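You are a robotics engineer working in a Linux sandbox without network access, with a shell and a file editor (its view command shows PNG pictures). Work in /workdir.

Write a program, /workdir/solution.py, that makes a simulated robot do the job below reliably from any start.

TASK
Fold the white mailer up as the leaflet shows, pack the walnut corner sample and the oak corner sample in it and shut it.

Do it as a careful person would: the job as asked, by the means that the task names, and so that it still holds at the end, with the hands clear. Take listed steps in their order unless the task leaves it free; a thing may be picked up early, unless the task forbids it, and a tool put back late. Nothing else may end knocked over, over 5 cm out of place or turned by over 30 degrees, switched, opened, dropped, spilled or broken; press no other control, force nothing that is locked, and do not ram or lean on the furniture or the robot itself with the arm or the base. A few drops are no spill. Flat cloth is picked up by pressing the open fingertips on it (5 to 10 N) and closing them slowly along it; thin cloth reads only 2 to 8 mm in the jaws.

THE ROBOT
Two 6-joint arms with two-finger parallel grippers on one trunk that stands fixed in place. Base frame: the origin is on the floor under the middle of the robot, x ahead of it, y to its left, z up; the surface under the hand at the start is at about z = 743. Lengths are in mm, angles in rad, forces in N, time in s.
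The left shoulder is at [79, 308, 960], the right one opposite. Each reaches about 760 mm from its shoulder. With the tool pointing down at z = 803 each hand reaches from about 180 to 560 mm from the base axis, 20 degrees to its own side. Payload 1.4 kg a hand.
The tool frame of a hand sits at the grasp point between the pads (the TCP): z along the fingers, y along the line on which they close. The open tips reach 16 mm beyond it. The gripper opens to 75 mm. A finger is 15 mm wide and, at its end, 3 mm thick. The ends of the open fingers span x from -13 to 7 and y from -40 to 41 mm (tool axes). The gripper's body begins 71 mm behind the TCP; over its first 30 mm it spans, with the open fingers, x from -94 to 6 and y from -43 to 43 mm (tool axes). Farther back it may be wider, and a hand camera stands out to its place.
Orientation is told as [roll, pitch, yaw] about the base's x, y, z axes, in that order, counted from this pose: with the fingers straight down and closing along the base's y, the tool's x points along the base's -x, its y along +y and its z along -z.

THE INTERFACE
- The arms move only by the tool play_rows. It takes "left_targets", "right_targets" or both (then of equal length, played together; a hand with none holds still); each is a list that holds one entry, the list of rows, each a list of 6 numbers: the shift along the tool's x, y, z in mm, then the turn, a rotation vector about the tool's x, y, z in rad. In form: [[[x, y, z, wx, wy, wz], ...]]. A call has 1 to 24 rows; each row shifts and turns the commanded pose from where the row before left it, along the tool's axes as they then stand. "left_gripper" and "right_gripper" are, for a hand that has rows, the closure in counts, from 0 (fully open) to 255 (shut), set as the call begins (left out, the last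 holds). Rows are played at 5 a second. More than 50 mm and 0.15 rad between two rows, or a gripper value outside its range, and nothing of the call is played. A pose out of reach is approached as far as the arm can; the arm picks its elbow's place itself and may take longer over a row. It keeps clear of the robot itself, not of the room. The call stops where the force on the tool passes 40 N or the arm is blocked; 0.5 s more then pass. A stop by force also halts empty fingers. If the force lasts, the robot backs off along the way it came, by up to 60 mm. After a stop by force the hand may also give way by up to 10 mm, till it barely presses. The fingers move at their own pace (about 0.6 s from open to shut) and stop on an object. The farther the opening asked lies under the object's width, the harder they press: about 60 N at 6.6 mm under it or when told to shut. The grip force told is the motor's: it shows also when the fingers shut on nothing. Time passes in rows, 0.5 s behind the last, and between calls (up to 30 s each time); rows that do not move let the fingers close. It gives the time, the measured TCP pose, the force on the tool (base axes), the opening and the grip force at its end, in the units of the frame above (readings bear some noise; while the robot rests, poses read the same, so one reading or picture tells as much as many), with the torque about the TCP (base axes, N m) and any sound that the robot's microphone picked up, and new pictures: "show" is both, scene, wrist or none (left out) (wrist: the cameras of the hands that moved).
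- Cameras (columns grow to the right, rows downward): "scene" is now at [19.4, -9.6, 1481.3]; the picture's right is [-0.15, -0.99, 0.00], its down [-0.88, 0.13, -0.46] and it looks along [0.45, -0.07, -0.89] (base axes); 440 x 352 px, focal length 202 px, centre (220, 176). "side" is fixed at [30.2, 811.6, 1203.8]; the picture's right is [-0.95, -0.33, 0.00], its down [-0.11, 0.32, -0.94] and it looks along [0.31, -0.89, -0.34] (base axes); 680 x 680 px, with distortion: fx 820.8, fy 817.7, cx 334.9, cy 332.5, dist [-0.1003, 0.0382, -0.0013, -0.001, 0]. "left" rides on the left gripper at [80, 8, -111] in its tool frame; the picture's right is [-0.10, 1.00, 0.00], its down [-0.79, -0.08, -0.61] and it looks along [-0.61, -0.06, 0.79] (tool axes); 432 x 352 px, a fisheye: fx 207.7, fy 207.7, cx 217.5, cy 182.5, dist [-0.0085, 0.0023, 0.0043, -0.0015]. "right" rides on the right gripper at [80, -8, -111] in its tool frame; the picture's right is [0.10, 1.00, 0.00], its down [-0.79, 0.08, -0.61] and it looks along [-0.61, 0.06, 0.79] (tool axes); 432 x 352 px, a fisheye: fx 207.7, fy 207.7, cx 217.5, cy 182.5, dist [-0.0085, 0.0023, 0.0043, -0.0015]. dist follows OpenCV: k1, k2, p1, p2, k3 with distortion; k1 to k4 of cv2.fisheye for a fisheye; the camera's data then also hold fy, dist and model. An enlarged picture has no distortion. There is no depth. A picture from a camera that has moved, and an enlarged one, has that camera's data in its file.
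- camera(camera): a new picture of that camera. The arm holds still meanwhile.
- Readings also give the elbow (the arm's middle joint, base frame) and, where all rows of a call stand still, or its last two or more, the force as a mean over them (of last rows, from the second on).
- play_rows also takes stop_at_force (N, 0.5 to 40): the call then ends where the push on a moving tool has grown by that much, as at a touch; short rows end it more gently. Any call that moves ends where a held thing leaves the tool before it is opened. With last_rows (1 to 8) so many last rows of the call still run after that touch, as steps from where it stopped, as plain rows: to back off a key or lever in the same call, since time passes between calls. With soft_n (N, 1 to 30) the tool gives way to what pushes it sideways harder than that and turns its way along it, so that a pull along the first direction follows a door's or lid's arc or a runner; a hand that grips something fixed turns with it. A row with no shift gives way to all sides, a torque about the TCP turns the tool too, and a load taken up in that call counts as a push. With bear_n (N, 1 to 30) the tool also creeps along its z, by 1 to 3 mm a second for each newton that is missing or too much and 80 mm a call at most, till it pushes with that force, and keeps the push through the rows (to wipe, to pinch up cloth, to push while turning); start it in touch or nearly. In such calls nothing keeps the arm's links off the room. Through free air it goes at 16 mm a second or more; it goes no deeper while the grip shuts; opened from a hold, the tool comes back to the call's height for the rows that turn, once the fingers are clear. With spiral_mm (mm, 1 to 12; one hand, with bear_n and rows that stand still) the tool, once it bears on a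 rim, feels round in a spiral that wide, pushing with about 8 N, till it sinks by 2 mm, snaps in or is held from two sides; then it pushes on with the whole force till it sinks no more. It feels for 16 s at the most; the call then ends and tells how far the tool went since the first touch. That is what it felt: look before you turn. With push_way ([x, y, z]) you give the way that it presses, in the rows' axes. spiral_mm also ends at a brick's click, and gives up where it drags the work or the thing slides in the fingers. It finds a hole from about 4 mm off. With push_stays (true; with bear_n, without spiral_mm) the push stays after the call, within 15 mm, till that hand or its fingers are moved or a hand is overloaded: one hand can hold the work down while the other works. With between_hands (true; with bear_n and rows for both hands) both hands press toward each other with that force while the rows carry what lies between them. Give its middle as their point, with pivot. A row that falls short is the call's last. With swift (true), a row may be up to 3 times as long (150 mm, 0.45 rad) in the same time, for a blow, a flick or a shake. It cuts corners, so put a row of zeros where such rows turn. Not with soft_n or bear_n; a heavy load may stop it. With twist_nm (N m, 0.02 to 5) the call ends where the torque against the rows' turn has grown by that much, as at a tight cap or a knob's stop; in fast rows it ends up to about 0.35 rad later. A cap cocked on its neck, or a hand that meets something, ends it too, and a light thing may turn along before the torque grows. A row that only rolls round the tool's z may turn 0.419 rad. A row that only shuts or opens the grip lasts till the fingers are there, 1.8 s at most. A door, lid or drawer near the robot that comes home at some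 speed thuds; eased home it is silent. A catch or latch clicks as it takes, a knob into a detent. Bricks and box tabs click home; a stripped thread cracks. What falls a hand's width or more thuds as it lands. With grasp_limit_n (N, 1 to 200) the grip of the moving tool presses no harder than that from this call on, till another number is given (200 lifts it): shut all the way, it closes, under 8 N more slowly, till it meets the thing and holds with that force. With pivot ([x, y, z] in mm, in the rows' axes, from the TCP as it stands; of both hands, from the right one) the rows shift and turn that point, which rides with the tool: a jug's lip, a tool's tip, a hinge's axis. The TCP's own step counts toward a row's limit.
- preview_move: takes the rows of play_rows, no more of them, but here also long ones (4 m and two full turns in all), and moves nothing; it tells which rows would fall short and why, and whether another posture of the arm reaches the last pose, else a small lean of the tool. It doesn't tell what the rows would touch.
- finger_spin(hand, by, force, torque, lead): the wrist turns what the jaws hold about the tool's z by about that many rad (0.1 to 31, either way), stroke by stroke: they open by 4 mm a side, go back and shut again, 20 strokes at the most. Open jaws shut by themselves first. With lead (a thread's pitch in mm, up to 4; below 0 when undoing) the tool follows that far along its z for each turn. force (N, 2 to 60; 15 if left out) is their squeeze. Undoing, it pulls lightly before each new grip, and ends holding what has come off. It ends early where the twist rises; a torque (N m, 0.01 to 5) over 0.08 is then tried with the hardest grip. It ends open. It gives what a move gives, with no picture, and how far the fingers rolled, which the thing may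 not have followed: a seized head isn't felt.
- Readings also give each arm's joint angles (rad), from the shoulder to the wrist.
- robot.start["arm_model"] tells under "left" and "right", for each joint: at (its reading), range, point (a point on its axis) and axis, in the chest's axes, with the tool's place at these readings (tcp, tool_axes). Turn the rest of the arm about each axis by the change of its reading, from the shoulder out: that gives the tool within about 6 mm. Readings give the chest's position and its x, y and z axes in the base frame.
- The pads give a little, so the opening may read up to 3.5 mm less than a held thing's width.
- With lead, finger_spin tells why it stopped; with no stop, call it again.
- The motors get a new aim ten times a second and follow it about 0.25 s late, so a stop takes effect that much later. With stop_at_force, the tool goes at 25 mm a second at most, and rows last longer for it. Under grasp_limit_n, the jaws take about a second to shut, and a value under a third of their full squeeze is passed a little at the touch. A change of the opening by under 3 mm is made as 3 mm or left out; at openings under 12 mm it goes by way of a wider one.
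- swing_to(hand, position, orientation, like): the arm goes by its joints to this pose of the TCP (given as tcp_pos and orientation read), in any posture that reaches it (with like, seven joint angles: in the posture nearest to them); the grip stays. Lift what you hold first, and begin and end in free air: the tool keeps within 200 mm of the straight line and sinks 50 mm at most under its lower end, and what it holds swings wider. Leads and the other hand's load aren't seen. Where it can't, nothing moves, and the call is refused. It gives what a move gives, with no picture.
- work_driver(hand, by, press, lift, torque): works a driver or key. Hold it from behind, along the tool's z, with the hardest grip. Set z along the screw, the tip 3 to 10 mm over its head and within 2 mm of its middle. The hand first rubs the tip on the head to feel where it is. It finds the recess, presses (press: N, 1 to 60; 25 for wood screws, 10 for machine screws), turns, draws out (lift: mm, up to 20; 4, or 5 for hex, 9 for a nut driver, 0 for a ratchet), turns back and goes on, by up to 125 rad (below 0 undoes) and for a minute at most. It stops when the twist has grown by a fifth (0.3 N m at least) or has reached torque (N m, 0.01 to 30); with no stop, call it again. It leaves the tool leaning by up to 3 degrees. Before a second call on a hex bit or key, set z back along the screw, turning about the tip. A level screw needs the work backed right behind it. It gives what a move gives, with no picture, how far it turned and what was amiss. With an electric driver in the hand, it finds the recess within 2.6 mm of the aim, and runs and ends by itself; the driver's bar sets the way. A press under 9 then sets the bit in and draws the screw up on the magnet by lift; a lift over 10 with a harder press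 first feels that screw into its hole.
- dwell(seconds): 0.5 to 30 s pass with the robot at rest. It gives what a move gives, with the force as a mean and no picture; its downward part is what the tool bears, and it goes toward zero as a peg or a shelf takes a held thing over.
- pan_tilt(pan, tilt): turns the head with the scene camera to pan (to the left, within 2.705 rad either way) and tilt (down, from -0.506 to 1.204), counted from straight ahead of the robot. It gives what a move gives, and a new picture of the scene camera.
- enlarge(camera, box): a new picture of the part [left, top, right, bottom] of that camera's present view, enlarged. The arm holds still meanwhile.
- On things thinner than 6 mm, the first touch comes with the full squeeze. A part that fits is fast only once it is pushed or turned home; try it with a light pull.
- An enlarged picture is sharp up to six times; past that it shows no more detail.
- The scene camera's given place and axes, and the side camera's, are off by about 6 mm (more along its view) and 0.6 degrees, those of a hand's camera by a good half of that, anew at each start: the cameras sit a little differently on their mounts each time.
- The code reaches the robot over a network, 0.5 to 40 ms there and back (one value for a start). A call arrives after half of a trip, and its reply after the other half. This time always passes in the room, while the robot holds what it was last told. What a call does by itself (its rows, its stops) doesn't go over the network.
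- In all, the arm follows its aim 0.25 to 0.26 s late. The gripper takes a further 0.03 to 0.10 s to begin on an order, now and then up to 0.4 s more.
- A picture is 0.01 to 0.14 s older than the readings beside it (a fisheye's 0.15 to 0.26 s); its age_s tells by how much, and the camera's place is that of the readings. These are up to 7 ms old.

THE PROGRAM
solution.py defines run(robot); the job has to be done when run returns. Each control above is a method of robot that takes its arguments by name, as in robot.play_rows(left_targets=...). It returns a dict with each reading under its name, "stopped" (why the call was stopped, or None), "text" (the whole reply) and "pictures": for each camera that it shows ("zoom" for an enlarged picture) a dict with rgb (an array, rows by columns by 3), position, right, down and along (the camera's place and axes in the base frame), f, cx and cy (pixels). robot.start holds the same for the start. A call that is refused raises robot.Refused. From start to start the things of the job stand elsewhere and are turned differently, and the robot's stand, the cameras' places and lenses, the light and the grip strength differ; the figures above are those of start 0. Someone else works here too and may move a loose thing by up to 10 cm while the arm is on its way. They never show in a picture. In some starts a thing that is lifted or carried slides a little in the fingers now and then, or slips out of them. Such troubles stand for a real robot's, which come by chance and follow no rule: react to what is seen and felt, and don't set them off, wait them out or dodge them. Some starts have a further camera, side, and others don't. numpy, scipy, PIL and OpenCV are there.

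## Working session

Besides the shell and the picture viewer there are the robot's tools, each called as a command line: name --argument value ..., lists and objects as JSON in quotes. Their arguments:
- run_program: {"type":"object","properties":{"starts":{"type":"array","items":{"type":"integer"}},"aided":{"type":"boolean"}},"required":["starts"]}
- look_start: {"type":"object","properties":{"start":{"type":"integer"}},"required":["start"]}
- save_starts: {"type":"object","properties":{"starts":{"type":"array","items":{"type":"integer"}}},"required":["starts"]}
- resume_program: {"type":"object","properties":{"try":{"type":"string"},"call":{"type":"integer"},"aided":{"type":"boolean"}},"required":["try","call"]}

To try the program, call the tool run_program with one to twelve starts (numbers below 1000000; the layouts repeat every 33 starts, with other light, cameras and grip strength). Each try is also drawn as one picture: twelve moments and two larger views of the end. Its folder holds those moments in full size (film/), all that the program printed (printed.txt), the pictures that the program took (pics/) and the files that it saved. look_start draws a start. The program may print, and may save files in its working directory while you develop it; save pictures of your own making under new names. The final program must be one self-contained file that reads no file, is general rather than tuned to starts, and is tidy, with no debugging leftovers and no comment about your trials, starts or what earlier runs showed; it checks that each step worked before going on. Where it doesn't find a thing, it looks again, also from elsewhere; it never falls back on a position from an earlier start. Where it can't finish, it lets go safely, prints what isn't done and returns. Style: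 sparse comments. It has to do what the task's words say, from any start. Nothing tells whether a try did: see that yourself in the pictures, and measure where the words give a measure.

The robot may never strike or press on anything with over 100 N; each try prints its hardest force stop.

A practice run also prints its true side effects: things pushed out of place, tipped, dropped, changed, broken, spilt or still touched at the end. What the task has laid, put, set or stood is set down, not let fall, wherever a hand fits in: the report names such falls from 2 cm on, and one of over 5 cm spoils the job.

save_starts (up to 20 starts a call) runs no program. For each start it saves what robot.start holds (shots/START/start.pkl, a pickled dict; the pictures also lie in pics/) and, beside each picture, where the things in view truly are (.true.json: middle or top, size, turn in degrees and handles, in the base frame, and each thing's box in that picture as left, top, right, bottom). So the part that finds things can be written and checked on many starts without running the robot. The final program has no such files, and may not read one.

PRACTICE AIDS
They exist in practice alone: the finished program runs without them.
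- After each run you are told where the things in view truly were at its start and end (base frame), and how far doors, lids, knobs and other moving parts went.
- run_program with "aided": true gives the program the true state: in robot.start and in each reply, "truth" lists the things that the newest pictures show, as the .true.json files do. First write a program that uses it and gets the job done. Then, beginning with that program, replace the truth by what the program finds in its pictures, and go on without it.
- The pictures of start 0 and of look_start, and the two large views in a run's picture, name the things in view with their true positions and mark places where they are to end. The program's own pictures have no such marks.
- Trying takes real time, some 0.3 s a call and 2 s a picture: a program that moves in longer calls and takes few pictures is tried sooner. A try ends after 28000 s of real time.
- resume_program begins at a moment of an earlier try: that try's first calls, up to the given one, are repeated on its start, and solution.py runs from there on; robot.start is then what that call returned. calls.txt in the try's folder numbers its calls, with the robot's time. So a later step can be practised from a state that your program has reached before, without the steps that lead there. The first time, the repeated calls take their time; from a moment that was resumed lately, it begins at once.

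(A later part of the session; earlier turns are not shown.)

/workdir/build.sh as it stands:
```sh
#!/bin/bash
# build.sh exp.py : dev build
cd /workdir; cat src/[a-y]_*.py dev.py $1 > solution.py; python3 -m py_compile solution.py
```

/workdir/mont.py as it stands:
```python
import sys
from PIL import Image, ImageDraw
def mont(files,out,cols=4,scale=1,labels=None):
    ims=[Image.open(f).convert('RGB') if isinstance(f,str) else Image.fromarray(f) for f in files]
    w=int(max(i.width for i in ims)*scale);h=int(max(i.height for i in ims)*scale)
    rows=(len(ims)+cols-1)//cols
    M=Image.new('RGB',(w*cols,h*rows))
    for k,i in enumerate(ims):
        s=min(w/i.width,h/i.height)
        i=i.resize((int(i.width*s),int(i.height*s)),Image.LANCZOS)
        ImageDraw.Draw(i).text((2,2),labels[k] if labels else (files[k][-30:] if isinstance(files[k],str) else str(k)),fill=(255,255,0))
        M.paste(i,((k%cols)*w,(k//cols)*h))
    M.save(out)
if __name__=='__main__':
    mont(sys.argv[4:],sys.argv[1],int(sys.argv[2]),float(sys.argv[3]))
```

```bash
cd /workdir && cmp solution.py final_167.py && echo same; python3 mont.py m.png 6 0.7 $(for d in runs/167_start*; do ls $d/pics/*_zoom.png | sort -t/ -k4 -n | tail -1; done); ls runs/167_start474 runs/167_start474/pics | head -150; cat runs/167_start474/printed.txt
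```

```text
same
runs/167_start474:
calls.txt
film
film.png
pics
printed.txt
solution.py

runs/167_start474/pics:
000_left.json
000_left.png
000_right.json
000_right.png
000_scene.json
000_scene.png
000_side.json
000_side.png
001_scene.json
001_scene.png
005_scene.json
005_scene.png
007_scene.json
007_scene.png
008_zoom.json
008_zoom.png
009_zoom.json
009_zoom.png
010_zoom.json
010_zoom.png
011_zoom.json
011_zoom.png
013_left.json
013_left.png
016_left.json
016_left.png
018_left.json
018_left.png
021_left.json
021_left.png
024_left.json
024_left.png
026_left.json
026_left.png
029_left.json
029_left.png
031_left.json
031_left.png
034_left.json
034_left.png
037_left.json
037_left.png
041_right.json
041_right.png
044_right.json
044_right.png
046_right.json
046_right.png
049_right.json
049_right.png
052_right.json
052_right.png
054_right.json
054_right.png
057_right.json
057_right.png
059_right.json
059_right.png
062_right.json
062_right.png
065_right.json
065_right.png
068_scene.json
068_scene.png
069_zoom.json
069_zoom.png
070_zoom.json
070_zoom.png
074_zoom.json
074_zoom.png
077_right.json
077_right.png
099_scene.json
099_scene.png
100_zoom.json
100_zoom.png
101_zoom.json
101_zoom.png
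103_zoom.json
103_zoom.png
1064_zoom.json
1064_zoom.png
1069_zoom.json
1069_zoom.png
1074_zoom.json
1074_zoom.png
1079_zoom.json
1079_zoom.png
1082_zoom.json
1082_zoom.png
1092_zoom.json
1092_zoom.png
1098_zoom.json
1098_zoom.png
109_zoom.json
109_zoom.png
1103_zoom.json
1103_zoom.png
1113_zoom.json
1113_zoom.png
1119_zoom.json
1119_zoom.png
1228_zoom.json
1228_zoom.png
125_scene.json
125_scene.png
127_scene.json
127_scene.png
128_zoom.json
128_zoom.png
129_zoom.json
129_zoom.png
130_zoom.json
130_zoom.png
131_zoom.json
131_zoom.png
133_zoom.json
133_zoom.png
140_zoom.json
140_zoom.png
157_scene.json
157_scene.png
159_scene.json
159_scene.png
160_zoom.json
160_zoom.png
161_zoom.json
161_zoom.png
162_zoom.json
162_zoom.png
163_zoom.json
163_zoom.png
165_left.json
165_left.png
167_left.json
167_left.png
170_left.json
170_left.png
172_left.json
172_left.png
174_left.json
Stopped: could not lock the left side. Not done: folding the mailer up; packing the samples; shutting the mailer
```

View /workdir/m.png

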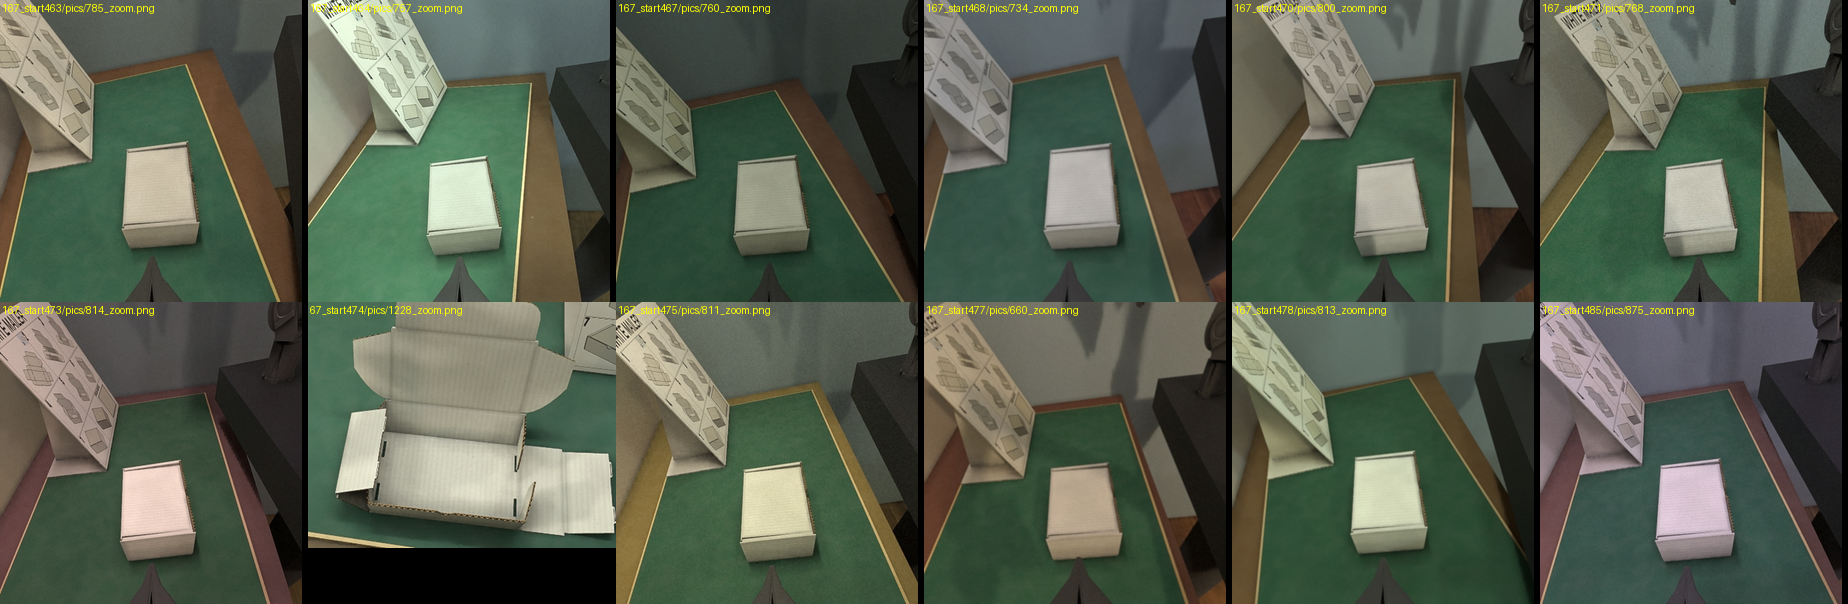

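```bash
cd /workdir && ls runs/167_start474/pics/*_zoom.png | sed 's/.*\///; s/_zoom.png//' | sort -n | tr '\n' ' '; echo; grep -n "def " src/g_fold.py src/i_job.py 2>/dev/null || grep -n "def " g_fold.py i_job.py; wc -l solution.py
```

```text
008 009 010 011 069 070 074 100 101 103 109 128 129 130 131 133 140 160 161 162 163 212 216 232 236 251 253 269 272 278 296 298 317 321 330 345 351 361 364 370 380 383 400 405 414 431 436 449 456 461 469 475 590 591 592 595 605 612 617 628 634 743 744 745 748 765 768 780 787 792 799 805 915 916 917 920 928 934 939 948 954 1064 1069 1074 1079 1082 1092 1098 1103 1113 1119 1228 
src/g_fold.py:8:def crease_moment(width, angle):
src/g_fold.py:12:def outward(panel):
src/g_fold.py:16:def across(out, lean, side, flip):
src/g_fold.py:22:def backed(T, by):
src/g_fold.py:26:def outer_pad(R, out, opening):
src/g_fold.py:34:    def spot(self, panel, point, angles=None):
src/g_fold.py:37:    def at(self, place, R, point=TIP):
src/g_fold.py:40:    def way(self, direction):
src/g_fold.py:43:    def where(self, hand, point=TIP):
src/g_fold.py:46:    def reach(self, hand, T, over, opening, within=None):
src/g_fold.py:51:    def stroke(self, hand, pose, force, steps, speed=50., **options):
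src/g_fold.py:54:    def press(self, hand, place, R, over, force=20.):
src/g_fold.py:62:    def hold_base(self, hand, force=20.):
src/g_fold.py:66:    def hold_wall(self, hand, x, lean, force):
src/g_fold.py:72:    def lift_off(self, hand, by=(0, 0, 60)):
src/g_fold.py:76:    def stand_by(self, hand):
src/g_fold.py:80:    def pry(self, hand, panel, edge, flip, side, angle, inward=3.):
src/g_fold.py:105:    def end_pry(self, hand, panel):
src/g_fold.py:110:    def pry_side(self, hand):
src/g_fold.py:115:    def pry_front(self):
src/g_fold.py:119:    def fold_front(self):
src/g_fold.py:123:        def pose(t, off=0.):
src/g_fold.py:129:        def force(t):
src/g_fold.py:148:    def pin(self, t, y=None, off=0.):
src/g_fold.py:150:        def by(angles, values):
src/g_fold.py:156:    def pry_wing(self):
src/g_fold.py:160:    def slip_under_lid(self):
src/g_fold.py:170:    def reach_under_lid(self):
src/g_fold.py:176:    def push_back(self, end):
src/g_fold.py:179:        def force(t):
src/g_fold.py:184:    def loosen_back(self):
src/g_fold.py:189:    def fold_back(self):
src/g_fold.py:196:    def pinch_pose(self, hand, panel, point, lean, angles, flip=1):
src/g_fold.py:202:    def pinch(self, hand, T, opening, force):
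src/g_fold.py:208:    def straighten_wing(self, hand):
src/g_fold.py:219:    def fold_ear(self, hand, wall):
src/g_fold.py:223:        def pose(t, off=0.):
src/g_fold.py:229:        def force(t):
src/g_fold.py:239:    def ear_jaws(self, hand, x, y, z):
src/g_fold.py:243:    def straddle_ears(self, hand):
src/g_fold.py:252:    def clamp_ears(self, hand, *openings):
src/g_fold.py:260:    def side_pose(self, hand, y, z, lean, point=TIP):
src/g_fold.py:264:    def behind_side(self, hand, t):
src/g_fold.py:269:    def raise_side(self, hand, begin):
src/g_fold.py:270:        def force(t):
src/g_fold.py:275:    def side_jaws(self, hand, top, inner, along, height):
src/g_fold.py:283:    def straddle_side(self, hand):
src/g_fold.py:290:    def roll_side(self, hand, rows=ROLL):
src/g_fold.py:300:    def squeeze_side(self, hand):
src/g_fold.py:321:    def note_locked(self, hand):
src/g_fold.py:325:    def seat_side(self, hand):
src/g_fold.py:336:    def spread_ears(self, hand):
src/g_fold.py:341:        def go(y, opening, speed, push=0.):
src/g_fold.py:349:    def back_lid(self, hand):
src/g_fold.py:357:    def lean_on_base(self, hand, lean, force):
src/g_fold.py:361:    def flap_pose(self, hand, panel, t, opening, off=0.):
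src/g_fold.py:369:    def squeeze_flap(self, hand, panel, push):
src/g_fold.py:376:    def free_flap(self, hand, panel):
src/g_fold.py:382:    def fold_wing(self, hand):
src/g_fold.py:386:        def force(t):
src/g_fold.py:397:    def tuck_pose(self, hand, lid, tuck):
src/g_fold.py:400:    def pinch_tuck(self, hand):
src/g_fold.py:404:    def lead_tuck(self, hand, lid, tuck, push=NO_PUSH):
src/g_fold.py:411:    def fold_tuck(self, hand):
src/g_fold.py:417:    def lid_jaws(self, hand, lid, tuck, on_tuck, gap=0.):
src/g_fold.py:428:    def straddle_lid(self, hand):
src/g_fold.py:435:    def free_tuck(self, hand):
src/g_fold.py:445:    def lid_lag(self, hand):
src/g_fold.py:451:    def lid_depth(self, hand):
src/g_fold.py:456:    def swing_lid(self, hand, lid, push, thrust=0., tuck=123):
src/g_fold.py:464:    def lower_lid(self, hand):
src/g_fold.py:485:    def shut_lid(self, hand):
src/i_job.py:4:    def attempt(self, act):
src/i_job.py:11:    def until(self, what, done, act, tries=6, look=None, least=0):
src/i_job.py:26:    def strayed(self):
src/i_job.py:33:    def worse_than(self, pose):
src/i_job.py:36:    def bring_back(self):
src/i_job.py:44:    def tune_arms(self):
src/i_job.py:49:    def set_up(self):
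src/i_job.py:59:    def look_at_samples(self):
src/i_job.py:60:        def standing():
src/i_job.py:67:    def arrange(self):
src/i_job.py:71:        def well_placed():
src/i_job.py:86:    def look_inside(self):
src/i_job.py:90:    def fill(self):
src/i_job.py:98:    def bend(self, hand):
src/i_job.py:101:    def ears(self, hand):
src/i_job.py:104:    def loosen_side(self, hand):
src/i_job.py:109:    def hold_behind_front(self):
src/i_job.py:113:    def loosen_front(self):
src/i_job.py:119:    def raise_front(self):
src/i_job.py:125:    def loosen_wing(self):
src/i_job.py:130:    def raise_back(self):
src/i_job.py:149:    def flatten_wing(self, hand):
src/i_job.py:155:    def turn_ears(self, hand):
src/i_job.py:164:    def lift_side(self, hand):
src/i_job.py:171:    def is_locked(self, hand):
src/i_job.py:178:    def lock_left(self):
src/i_job.py:203:    def square_right_ears(self):
src/i_job.py:210:    def lock_right(self):
src/i_job.py:219:    def turn_wing(self, hand):
src/i_job.py:230:    def fold_up(self):
src/i_job.py:248:    def fold_wings(self, least):
src/i_job.py:253:    def open_lid(self, hand, other):
src/i_job.py:260:    def tuck_in(self, hand, other):
src/i_job.py:271:    def close_lid(self):
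src/i_job.py:283:    def look_at_lid(self):
src/i_job.py:287:    def shut(self):
src/i_job.py:294:def run(robot):
2394 solution.py
```

View /workdir/runs/167_start474/film.png

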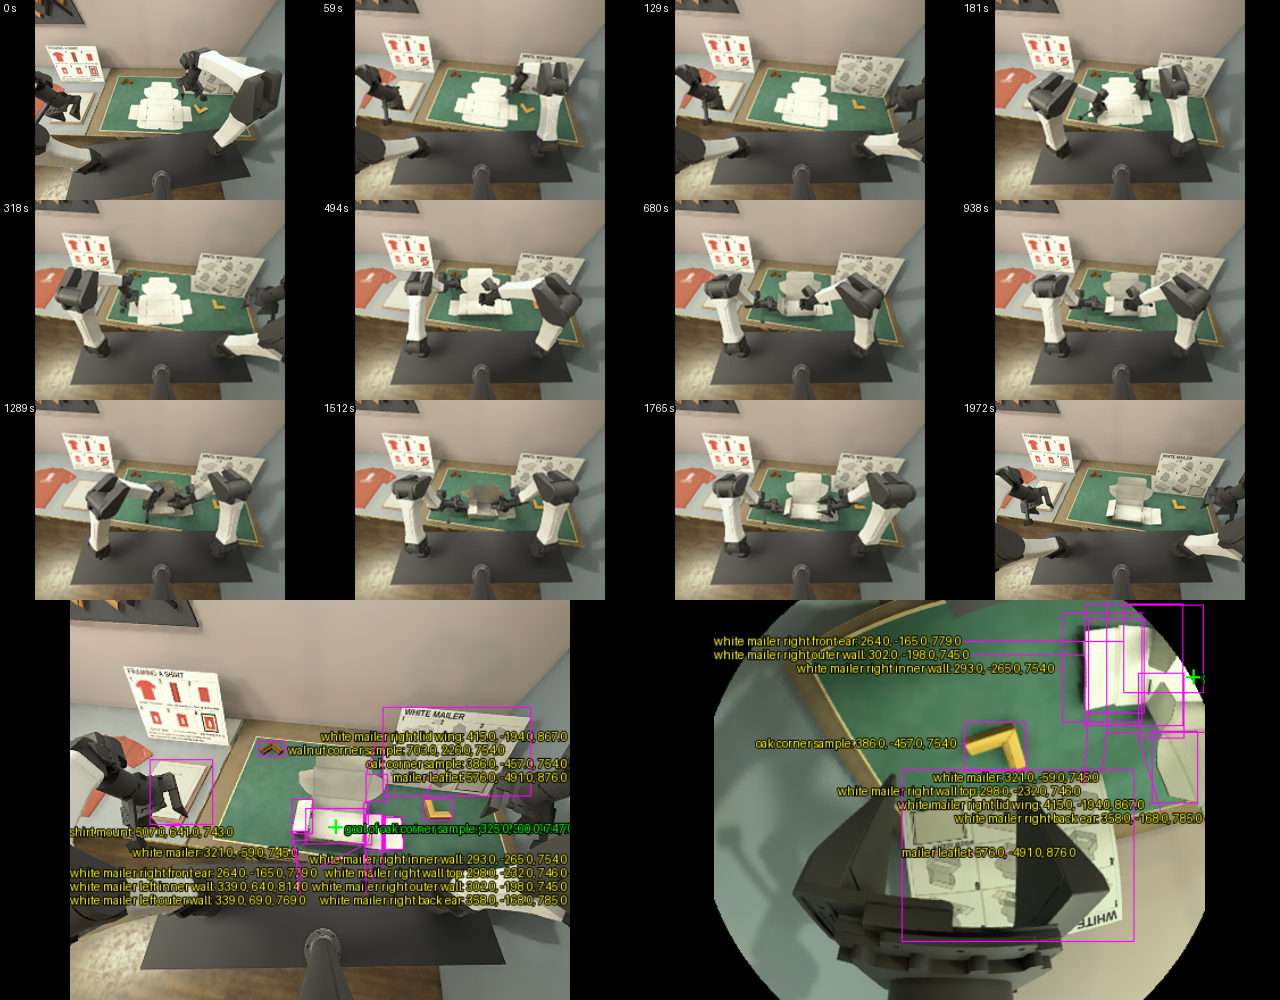

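```bash
cd /workdir && python3 mont.py m.png 6 0.7 $(for n in 414 431 436 449 456 461 469 475 590 591 595 605 612 617 628 634 743 748 780 792 805 915 954 1064; do echo runs/167_start474/pics/${n}_zoom.png; done); sed -n 255,336p src/g_fold.py; sed -n 155,218p src/i_job.py; grep -n "^ROLL" -A12 src/*.py
```

```text
            y = np.interp(opening, (30, 32, 62), (86, 92, 112))
            T = self.ear_jaws(hand, max(0, opening - 50) / 4, y, 42 + opening / 3)
            self.move({hand: T}, 20, {hand: -8 * EZ}, {hand: opening})
            SEE(self, hand, opening, (20, 0, 30))

    def side_pose(self, hand, y, z, lean, point=TIP):
        s = SIDE[hand]
        return self.at((-18, s * y, z), across(s * EY, lean, np.interp(lean, (20, 50, 75), (20, 16, 8)), -s), point)

    def behind_side(self, hand, t):
        radius, a = np.interp(t, (0, 15, 80), (88, 50, 54)), rad(t)
        return self.side_pose(hand, WALL_Y + radius * np.cos(a) + 3 * np.sin(a),
                              max(4, radius * np.sin(a) - 6 * np.cos(a)), np.interp(t, (10, 40), (62, 78)))

    def raise_side(self, hand, begin):
        def force(t):
            return vec(0, -SIDE[hand] * 2.5, 1.5 * np.cos(rad(t))) * min(1, (t - begin) / 15)
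        self.stroke(hand, lambda t: self.behind_side(hand, t), force, np.linspace(begin, 90, 7), 35)
        SEE(self, hand, 'raised', (0, 100 * SIDE[hand], 50))

    def side_jaws(self, hand, top, inner, along, height):
        s, angles = SIDE[hand], {hand + ' outer': 90, hand + ' top': top, hand + ' inner': inner}
        tips = (self.spot(hand + ' inner', (0, s * (INNER_Y + along), -HALF), angles),
                vec(0, s * (WALL_Y + HALF), height))
        between, middle = tips[0] - tips[1], np.mean(tips, 0)
        lean = deg(np.arctan2(between[2], -s * between[1]))
        return self.side_pose(hand, s * middle[1], middle[2], lean), np.linalg.norm(between)

    def straddle_side(self, hand):
        if self.angles[hand + ' outer'] < 55:
            raise Trouble('the side was not lifted')
        T, opening = self.side_jaws(hand, *ROLL[0][:4])
        self.move({hand: shifted(T, self.way(12 * SIDE[hand] * EY))}, 40, {hand: NO_PUSH})
        self.open(hand, opening)

    def roll_side(self, hand, rows=ROLL):
        """One finger stays on the outer wall; the other wipes the inner wall over and down."""
        for *shape, inward, down in rows:
            T, opening = self.side_jaws(hand, *shape)
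            self.move({hand: T}, 35, {hand: self.way((0, -SIDE[hand] * inward, -down))}, {hand: opening},
                      grasp_limit_n=20)
            SEE(self, hand, f'{shape[:2]}', (0, 100 * SIDE[hand], 50))
            if rows is ROLL and self.miss(hand) > 23:
                raise Trouble('the fingers slid off the side')

    def squeeze_side(self, hand):
        """The tabs scrape over the base; tilting the shut jaws clicks them into the slots, and once more seats them."""
        out, other = self.way((0, SIDE[hand], 0)), self.arms[OTHER[hand]]
        hold, opening = other.push, other.opening
        self.move({hand: self.side_pose(hand, 97, 13, -8)}, 20, {hand: 2 * out}, {hand: 34})
        for count, lean in enumerate((-15, -22, -22)):
            clicked = 'click' in self.heard or DRY
            if count == 2 and not clicked:
                return False
            self.move({hand: self.side_pose(hand, 103, 14, -3)}, 20, {hand: 3 * out}, {hand: 0}, grasp_limit_n=200)
            SIDES(self, hand, 'squeezed')
            self.move({}, pushes={other.hand: hold / 4}, openings={other.hand: opening + 5})
            with suppress(Trouble):
                self.move({hand: self.side_pose(hand, 105, 50, lean, vec(-13, 0, -18))}, 20, {hand: 0.8 * lean * EZ})
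            SIDES(self, hand, 'tilted')
            self.move({}, pushes={hand: -5 * EZ, other.hand: hold}, openings={other.hand: opening})
            self.move({hand: self.side_pose(hand, 105, 20, 0)}, 40, {hand: NO_PUSH}, {hand: 45})
            SIDES(self, hand, 'open')
            if clicked:
                return True

    def note_locked(self, hand):
        self.locked.add(hand)
        self.angles.update(dict.fromkeys(self.locked_creases(), 90), front=89.5, back=89.5)

    def seat_side(self, hand):
        self.heard = ''
        self.angles.update({hand + ' outer': 90, hand + ' top': 90, hand + ' inner': 90})
        for _ in range(4):
            if self.squeeze_side(hand):
                self.note_locked(hand)
                self.lift_off(hand)
                return
            self.roll_side(hand, ROLL[:4:-1] + ROLL[4:])
        raise Trouble('the tabs did not click')

    def spread_ears(self, hand):
    def turn_ears(self, hand):
        self.stand_by(hand)
        self.hold_base(OTHER[hand])
        self.look()
        for wall in ('back', 'front'):
            if self.angles[f'{hand} {wall} ear'] < 60:
                self.fold_ear(hand, wall)
                self.angles[f'{hand} {wall} ear'] = 75

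    def lift_side(self, hand):
        self.arms[hand].point = TIP
        self.reach(hand, self.side_pose(hand, 255, 5, 62), 90, 0, 2)
        self.look()
        self.raise_side(hand, 0)
        self.angles.update({hand + ' outer': 90, hand + ' front ear': 90, hand + ' back ear': 90})

    def is_locked(self, hand):
        """If the seating was cut short, a side that has clicked and does not spring back is locked all the same."""
        rolled = min(self.angles[f'{hand} {part}'] for part in ('outer', 'top', 'inner')) > 75
        if hand not in self.locked and rolled and 'click' in self.heard:
            self.note_locked(hand)
        return hand in self.locked

    def lock_left(self):
        self.stand_by('left')
        self.hold_base('right')
        self.lift_side('left')
        self.move({'left': [self.behind_side('left', t) for t in (70, 50, 35)]}, 60, {'left': NO_PUSH})
        self.angles['left outer'] = 40
        self.lift_off('right', (0, 0, 110))
        self.look()
        self.straddle_ears('right')
        self.clamp_ears('right', 62, 50, 42)
        self.angles.update(front=84, back=82)
        self.look()
        self.raise_side('left', 35)
        self.clamp_ears('right', 36, 32, 30)
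        self.angles.update({'front': 88, 'back': 86, 'left outer': 90})
        self.move({}, pushes={'right': -15 * EZ})
        self.look()
        if min(self.angles['front'], self.angles['back']) < 77:
            raise Trouble('the ears were not drawn together')
        self.straddle_side('left')
        self.roll_side('left')
        self.seat_side('left')
        self.move({}, pushes={'right': -5 * EZ})
        self.lift_off('right', (0, 0, 40))

    def square_right_ears(self):
        self.hold_wall('left', -10, 35, 20)
        self.spread_ears('right')
        self.lift_off('right')
        self.lift_off('left', (0, 0, 20))
        self.angles.update({'right front ear': 88, 'right back ear': 88})

    def lock_right(self):
        self.press('left', (0, 52), tool_axes(-90, 24, 120), 95, 24)
        self.lift_side('right')
        self.look()
        self.straddle_side('right')
        self.roll_side('right')
        self.stand_by('left')
        self.seat_side('right')

src/g_fold.py:3:ROLL = ((3, 18, 13, 36, 3, 1), (20, 25, 12, 33, 6.5, 3), (45, 28, 11, 29, 7, 8), (75, 28, 10, 25, 5, 14),
src/g_fold.py-4-        (100, 28, 10, 23, 3, 21), (100, 36, 20, 25, 2, 8), (100, 42, 32, 26, 2, 6), (100, 48, 40, 22, 2, 5),
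src/g_fold.py-5-        (92, 58, 50, 14, 1, 3))
src/g_fold.py-6-
src/g_fold.py-7-
src/g_fold.py-8-def crease_moment(width, angle):
src/g_fold.py-9-    return width * (0.6 + 0.003 * angle)
src/g_fold.py-10-
src/g_fold.py-11-
src/g_fold.py-12-def outward(panel):
src/g_fold.py-13-    return np.cross(EZ, PANELS[panel][2])
src/g_fold.py-14-
src/g_fold.py-15-
```

View /workdir/m.png

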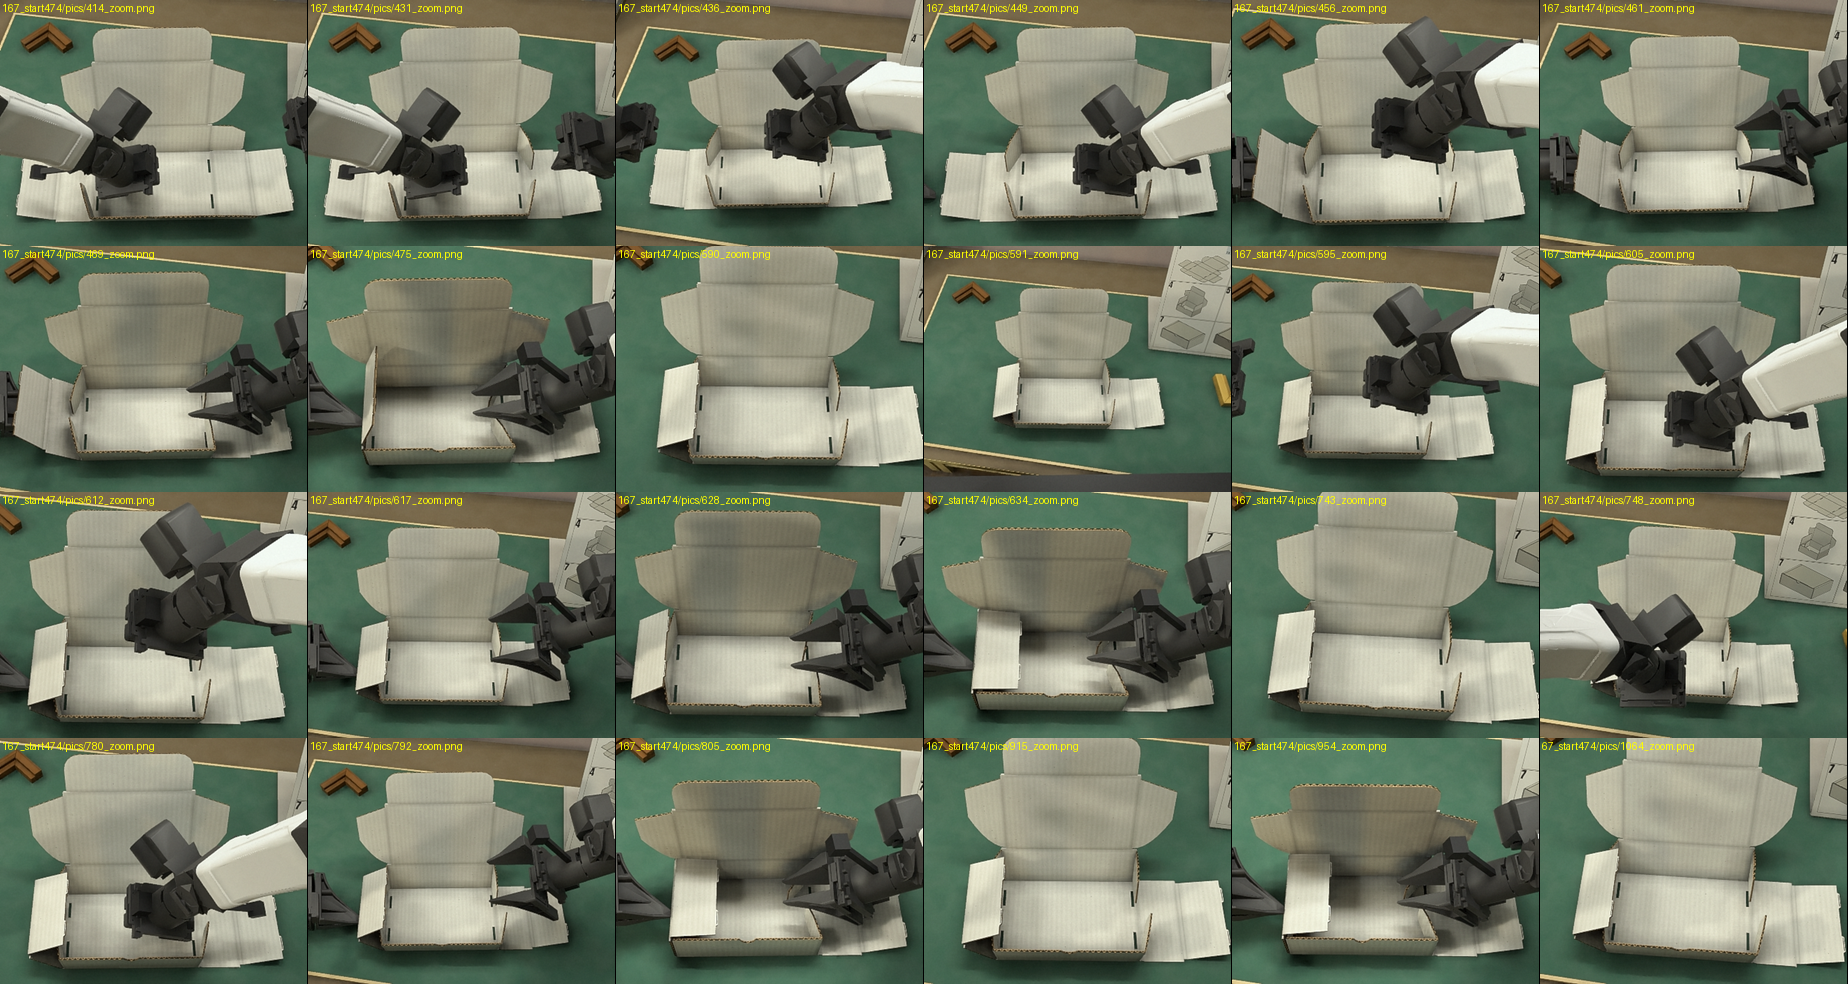

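```bash
cd /workdir && grep -l "could not lock" runs/1[2-6]*/printed.txt | tr '\n' ' '; echo; grep -c "tabs did not click\|slid off the side" runs/1[3-6]*/log.txt 2>/dev/null | grep -v ":0" | tr '\n' ' '; echo; for d in runs/1[3-6]*; do if [ ! -f $d/log.txt ]; then n=$(wc -l < $d/calls.txt); echo -n "$(basename $d):$n "; fi; done; echo; sed -n 1,25p src/i_job.py; sed -n 230,247p src/i_job.py; cat e.py; sed -n 470,500p runs/167_start474/calls.txt | cut -c1-220
```

```text
runs/159_start331/printed.txt runs/167_start474/printed.txt 
runs/134_start19/log.txt:1 runs/134_start27/log.txt:1 runs/138_start15/log.txt:3 runs/143_start15/log.txt:1 runs/148_start114/log.txt:1 
147_start103:749 147_start105:688 147_start108:681 147_start110:818 147_start113:840 147_start114:1115 147_start115:740 147_start117:694 147_start120:683 147_start122:309 147_start124:768 147_start126:729 155_start114:755 158_start132:754 158_start136:743 158_start138:680 158_start140:712 158_start146:756 158_start147:691 158_start149:764 158_start153:747 158_start155:774 158_start159:824 158_start161:699 158_start162:745 159_start331:844 159_start332:689 159_start333:732 159_start335:683 159_start337:164 159_start339:728 159_start340:747 159_start341:756 159_start342:738 159_start343:763 159_start346:738 159_start348:756 161_start396:763 161_start399:695 161_start400:699 161_start403:731 161_start406:708 161_start410:873 161_start413:837 161_start417:756 161_start419:777 161_start421:760 161_start423:691 161_start427:710 167_start463:728 167_start464:703 167_start467:705 167_start468:681 167_start470:745 167_start471:713 167_start473:760 167_start474:1159 167_start475:756 167_start477:607 167_start478:757 167_start485:819 
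class Job(Carrier):
    """The folds in the leaflet's order, each looked at and repeated till it has worked."""

    def attempt(self, act):
        try:
            act()
        except Trouble as trouble:
            LOG('TROUBLE', trouble, [f'{f.name}:{f.lineno}' for f in traceback.extract_tb(trouble.__traceback__)[1:]])
            self.withdraw()

    def until(self, what, done, act, tries=6, look=None, least=0):
        look = look or self.look
        for count in range(tries):
            if count >= least and done():
                return
            STAGE(self, what)
            for _ in range(3):
                if self.strayed():
                    self.attempt(self.bring_back)
                    look()
            self.attempt(act)
            look()
        if not done():
            raise Trouble(f'could not {what}')

    def fold_up(self):
        angles = self.angles
        self.look()
        for hand in ('right', 'left'):
            self.until(f'loosen the {hand} side', lambda: self.bend(hand) > 9, lambda: self.loosen_side(hand))
        self.until('loosen the left wing', lambda: angles['left wing'] > 7 or angles['back'] > 10, self.loosen_wing)
        self.until('loosen the front wall', lambda: angles['front'] > 8, self.loosen_front)
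        self.until('raise the front wall', lambda: angles['front'] > 68, self.raise_front)
        self.until('raise the back wall', lambda: angles['back'] > 66, self.raise_back)
        self.until('flatten the left wing', lambda: angles['left wing'] < 6, lambda: self.flatten_wing('left'), least=1)
        for hand in SIDE:
            self.until(f'turn the {hand} ears in', lambda: self.ears(hand) > 60, lambda: self.turn_ears(hand))
        self.until('lock the left side', lambda: self.is_locked('left'), self.lock_left, 5)
        with suppress(Trouble):
            self.until('square the right ears', lambda: self.ears('right') > 79, self.square_right_ears, 2, least=1)
        self.until('lock the right side', lambda: self.is_locked('right'), self.lock_right, 5)
        self.fold_wings(83)

def run(robot): full(robot,'fold_up shut','006_start22/ck_cal.pkl') if DRY else full(robot)
470 790.0 s play_rows
471 791.6 s play_rows
472 793.6 s play_rows
473 795.2 s play_rows
474 796.3 s play_rows
475 797.7 s play_rows
476 800.3 s play_rows
477 802.6 s play_rows
478 804.4 s play_rows
479 806.9 s play_rows
480 808.3 s play_rows
481 809.6 s play_rows
482 810.8 s play_rows
483 813.5 s play_rows
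484 814.7 s play_rows
485 815.8 s play_rows
486 817.8 s play_rows
487 818.9 s play_rows
488 820.5 s play_rows
489 821.7 s play_rows
490 822.9 s play_rows
491 825.6 s play_rows
492 826.9 s play_rows
493 829.1 s play_rows
494 830.4 s play_rows
495 831.6 s play_rows
496 832.9 s play_rows
497 835.6 s play_rows
498 837.8 s play_rows
499 839.6 s play_rows
500 841.7 s play_rows
```

```bash
cd /workdir && cat go.sh; cat lib0.py | head -150; grep -n "^WALL_Y\|^INNER_Y\|^HALF\|^TIP\|^TOP\|^HEIGHT\|^NO_PUSH" src/*.py
```

```text
#!/bin/bash
cd /workdir; cat lib0.py e.py > exp.py; ./build.sh exp.py && python3 dry.py 2>&1 | tail -25
import sys
L,R='left','right'
def tip(b,h): a=b.arms[h]; return apply(inverse(b.box)@a.pose,a.point),b.box[:3,:3].T@a.force
def TRACK(b):
    b.overview(); T=Spy.truth; m=T['white mailer']; n=m['n']; A,B=[vec(0,0)],[m['centre'][:2]]
    for k,t in T.items():
        if k in NAMES and t['n']>=n-1: b.angles[NAMES[k]]=t['now']
    F=panel_frames(np.eye(4),b.angles)
    for k,p in (('front wall',(-66.5,0)),('back wall',(66.5,0)),('left outer wall',(0,108.2)),('right outer wall',(0,-108.2)),('lid',(129.5,0)),('left wall top',(0,171.4)),('right wall top',(0,-171.4))):
        if k in T and T[k]['n']==n: A.append(apply(F[NAMES[k]],(*p,0))[:2]); B.append(T[k]['pivot'][:2])
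    A,B=np.array(A),np.array(B)
    x=least_squares(lambda x:np.r_[(apply(flat_pose(x[0],x[1],0,x[2]),np.c_[A,0*A[:,0]])[:,:2]-B).ravel(),x[2]-m['yaw']-90],[*m['centre'][:2],m['yaw']+90]).x
    T=flat_pose(x[0],x[1],0,x[2])
    if not hasattr(b,'t0'): b.t0=b.box@inverse(T)
    b.box=b.t0@T
def why(b,h,T,op=0):
    B=b.arms[h].balls(T,op); j,m=b.arms[h].joints_for(T)
    return '%4.0f %4.0f %4.0f'%(200*m,min(99,(slab_distance(B[:,:3])-B[:,3]).min()),min(99,(B[:,2]-B[:,3]).min()-b.table))
def cloud(op):
    P=[]
    for l in np.arange(0,80,5.):
        th=np.interp(l,(0,30,75),(2.3,7.5,28)); x0=np.interp(l,(0,55),(-7,-57))
        P+=[(x,s*(op/2+y),16-l,0 if l<38 else 1) for x in np.linspace(x0,6,2+int(l/10)) for y in (0,th) for s in (1,-1)]
    P+=[(x,y,z,2) for x in np.linspace(-94,6,12) for y in np.linspace(-43,43,10) for z in (-71,-86)]
    P+=[(-44+31*np.cos(a),31*np.sin(a),z,3) for a in np.arange(0,6.28,.3) for z in np.arange(-95,-200,-10)]
    P+=[(x,0,-115,4) for x in range(-10,80,6)]+[(87+x,y,-115+z,4) for x in (-14,0,14) for y in (-22,-11,0,11,22) for z in (-14,0,14)]
    P=np.array(P,float); return P[:,:3],P[:,3].astype(int)
def card_distance(F,name,pts):
    q=apply(inverse(F[name]),pts); O=PANELS[name][3]; a=O[:,:2]; d=np.roll(a,-1,0)-a
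    t=np.clip(((q[:,None,:2]-a)*d).sum(2)/(d*d).sum(1),0,1); e=np.linalg.norm(q[:,None,:2]-a-t[...,None]*d,axis=2).min(1)
    return np.hypot(np.where(inside(O,q),0,e),q[:,2])-HALF
def touch(b,h,T,op=0,box=None,lim=8,**ang):
    F=panel_frames(b.box if box is None else box,{**b.angles,**{k.replace('_',' '):v for k,v in ang.items()}}); P,k=cloud(op); P=apply(T,P); out=[]
    B=b.arms[h].balls(T,op)[-7:]
    for n in PANELS:
        d=card_distance(F,n,P)
        out+=[f"{w}/{n}:{d[k==i].min():.0f}" for i,w in enumerate(('tip','fing','palm','neck','cam')) if d[k==i].min()<lim]
        d=(card_distance(F,n,B[:,:3])-B[:,3]).min()
        if d<lim: out.append(f'arm/{n}:{d:.0f}')
    return ' '.join(out).replace('left ','L').replace('right ','R')
def start(robot,ck='006_start22/ck_cal.pkl'):
    b=RESUME(Spy(robot),Job,ck)
    if ck.startswith('006'):
        for a in b.arms.values(): a.way,a.friction=np.zeros(6),np.array([STICTION,STICTION])
    b.load=NO_LOAD; b.home=b.home if getattr(b,'home',None) is not None else b.box if b.angles.get('right inner') else None; k=getattr(b,'locked',{})
    if isinstance(k,dict): b.locked={h for h in k if k[h]}
    for a in b.arms.values():
        if len(a.errors)==18: a.errors=np.r_[a.errors,-UNDOING@a.errors[9:12],0]
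    b.angles={**{k:0. for k in PANELS if k!="base"},**b.angles}
    return b
def LOOKED(b,pic,camera,unknown,pose,found,angles,q):
    short=lambda k:k.replace('left ','L').replace('right ','R').replace('front ear','fe').replace('back ear','be')
    fresh={NAMES[k]:t['now'] for k,t in Spy.truth.items() if k in NAMES and t['n']>=Spy.n-1}; m=Spy.truth.get('white mailer',{})
    pickle.dump(dict(pic={**pic,'rgb':np.uint8(np.clip(pic['rgb'],0,255))},camera=camera,unknown=unknown,prior=(pose,dict(b.angles)),found=(found,angles),fresh=fresh,locked=b.locked_creases(),stage=getattr(b,'stage','')),open(f'fit_{Spy.n:04d}.pkl','wb'))
    D=inverse(pose)@found
    LOG('look',f"({D[0,3]:.0f},{D[1,3]:.0f},{heading_of(D):.0f}) q{100*q:.0f}",*([f"TILT{m['tilt']}"] if m.get('tilt',0)>1 else []),*[f'{short(k)}={v:.0f}' for k,v in angles.items() if abs(v-b.angles[k])>2.5],*[f'!{short(k)}={v:.0f}' for k,v in fresh.items() if abs(v-angles[k])>6])
_init,_solve=Fit.__init__,Fit.solve
def _spy_init(f,pic,camera,unknown,*a): f.args=(pic,camera,unknown); _init(f,pic,camera,unknown,*a)
def _spy_solve(f):
    r=_solve(f)
    if hasattr(Spy,'b'): LOOKED(Spy.b,*f.args,f.pose,*r)
    return r
Fit.__init__,Fit.solve=_spy_init,_spy_solve
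_check=Bench.check_place
Bench.check_place=lambda b:DRY or _check(b)
_look=Bench.look
def _spy_look(b):
    Spy.b=b
    if not DRY: _look(b); CHECK(b,Spy.n)
Bench.look=_spy_look
_side=Bench.look_from_side
def _spy_side(b):
    Spy.b=b
    if not DRY: _side(b); CHECK(b,Spy.n)
Bench.look_from_side=_spy_side
VERBOSE=False
def SEE(b,h,label,at=(0,0,30)):
    if VERBOSE and not DRY: LOG(label,tip(b,h)[0],'to',apply(inverse(b.box)@b.arms[h].goal,b.arms[h].point),'op',b.arms[h].opening,' '.join(x for x in ANG(b,at).split() if '=' not in x or not ONLY or x.split('=')[0] in ONLY))
def HIT(b,h,T,op,label,lim=3,**ang):
    if DRY:
        s=touch(b,h,T,op,lim=lim,**ang).replace(' ear','ear')
        s=' '.join(x for x in s.split() if not x.startswith('tip') or int(x.split(':')[1])<-1)
        if s: print('   hit',label,s)
def clear(b,h,T,op,states,skip=('base',),tipl=0):
    P,k=cloud(op); P=apply(T,P[P[:,2]<=16-tipl]); B=b.arms[h].balls(T,op)[-7:]; best=(99,'')
    for st in states:
        F=panel_frames(b.box,{**b.angles,**st})
        for n in PANELS:
            if n not in skip: best=min(best,(min(card_distance(F,n,P).min(),(card_distance(F,n,B[:,:3])-B[:,3]).min()),n))
    return best
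ONLY=[]
def ZOOM(b,h,p,r,label):
    if DRY: return
    from PIL import Image, ImageDraw
    pic=b.hand_view(h); u,v=to_pixels(pic,apply(inverse(b.arms[h].camera)@b.box,p)); u=np.clip(u,r,432-r); v=np.clip(v,.8*r,352-.8*r)
    q=b.robot.enlarge(camera=h,box=[int(u-r),int(v-.8*r),int(u+r),int(v+.8*r)])['pictures']['zoom']
    im=Image.fromarray(q['rgb']).resize((480,384),Image.LANCZOS); ImageDraw.Draw(im).text((3,3),f'{Spy.n} {label}',fill=(255,255,0),font_size=16,stroke_width=1,stroke_fill=(0,0,0))
    im.save(f'snap_{Spy.n:04d}.jpg',quality=88)
def cam_pose(b,h,target,Rm,dist):
    a=b.arms[h]; M=nudge(a.mount,a.errors[12:18]); return b.at(target,Rm,M[:3,3]+dist*M[:3,2])
def RECT(b,h,p,half,label):
    if DRY: return
    from PIL import Image, ImageDraw
    pic=b.hand_view(h); V=inverse(b.arms[h].camera)@b.box; u,v=to_pixels(pic,apply(V,p)); r=max(36,1.3*half*207/apply(V,p)[2]); v=min(v,352-.8*r)
    q=b.robot.enlarge(camera=h,box=[int(u-r),int(v-.8*r),int(u+r),int(v+.8*r)])['pictures']['zoom']
    k=240/half; J,I=np.meshgrid(np.arange(480)-240,np.arange(384)-192); P=np.stack([p[0]+J/k,p[1]-I/k,p[2]+0*I],-1)
    uv=to_pixels(q,apply(inverse(camera_frame(q))@camera_frame(pic)@V,P.reshape(-1,3))).reshape(384,480,2).astype('f')
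    im=Image.fromarray(cv2.remap(q['rgb'],uv,None,cv2.INTER_CUBIC)); d=ImageDraw.Draw(im)
    for y in range(int(p[1]-half),int(p[1]+half)):
        i=192-(y-p[1])*k; d.line((0,i,20 if y%2 else 40,i),fill=(255,0,0))
        if y%2==0: d.text((42,i-6),str(y),fill=(255,0,0))
    im.save(f'snap_{Spy.n:04d}.jpg',quality=92)
def SIDES(b,h,t):
    if DRY or not VERBOSE: return
    s=ANG(b,(0,100*SIDE[h],50)); Z=b.box[:3,:3].T@b.arms[h].pose[:3,2]
    LOG(t,b.arms[h].force.round(),b.where(h),'lean %.0f'%deg(np.arctan2(-SIDE[h]*Z[1],-Z[2])),b.arms[h].opening,*[Spy.truth.get(h+' '+k,{}).get('now') for k in('outer wall','wall top','inner wall')],s[:14])
LAGS=[]
_send=Hands.send
def _spy_send(b,poses,*a,**k):
    r=_send(b,poses,*a,**k)
    if not DRY:
        st=[f.name for f in traceback.extract_stack()[-5:-1]]
        for h in poses: A=b.arms[h]; LAGS.append((Spy.n,h,st,A.aim.copy(),A.way.copy(),A.lag.copy(),A.push.copy(),A.lead.copy(),A.joints.copy(),A.force.copy(),A.opening))
        pickle.dump(LAGS,open('lags.pkl','wb'))
    return r
Hands.send=_spy_send
def STAGE(b,what): b.stage=what; LOG('STAGE',what); DRY or CHECK(b,Spy.n)
def RELAXED(b,h,T,P):
    w=deg(turn_vector((inverse(T)@P)[:3,:3]))
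    if np.linalg.norm(w)>6 and getattr(RELAXED,'n',0)<Spy.n-5: RELAXED.n=Spy.n; LOG('RELAXED',h,w.round(),[f.name for f in traceback.extract_stack()[-6:-2]])
def full(robot,steps='set_up fold_up fill shut',ck=None):
    b=start(robot,ck) if ck else Job(Spy(robot))
    try:
        for f in steps.split(): getattr(b,f)()
        LOG('DONE')
    except Trouble as e: LOG('GAVE UP',e)
    except Exception: LOG('CRASH',traceback.format_exc()[-900:])
    FINAL(b)
def FINAL(b):
    if DRY or not Spy.truth: return
    T=Spy.truth; z=T['white mailer']['centre'][2]
    LOG('FINAL',*[f"{k}={T[k].get('now')}@{T[k]['centre'][2]-z:.0f}" for k in T if k in NAMES and NAMES[k] in('lid','tuck','left wing','right wing','back')],*[f"{k[:3]}@{T[k]['centre'][2]-z:.0f}" for k in T if 'sample' in k])
def again(robot,steps):
    full(robot,steps,find_ck(robot))
def find_ck(robot):
    import glob
    for d in sorted(glob.glob('/workdir/runs/*'))[::-1]:
        try: calls=[l.split() for l in open(d+'/calls.txt')]
        except OSError: continue
        for c in calls[::-1]:
src/c_box.py:2:HALF = 1.5
src/e_arm.py:8:TIP = vec(0, 0, 16)
src/e_arm.py:10:NO_PUSH, NO_LOAD = np.zeros(3), np.zeros((0, 3))
```

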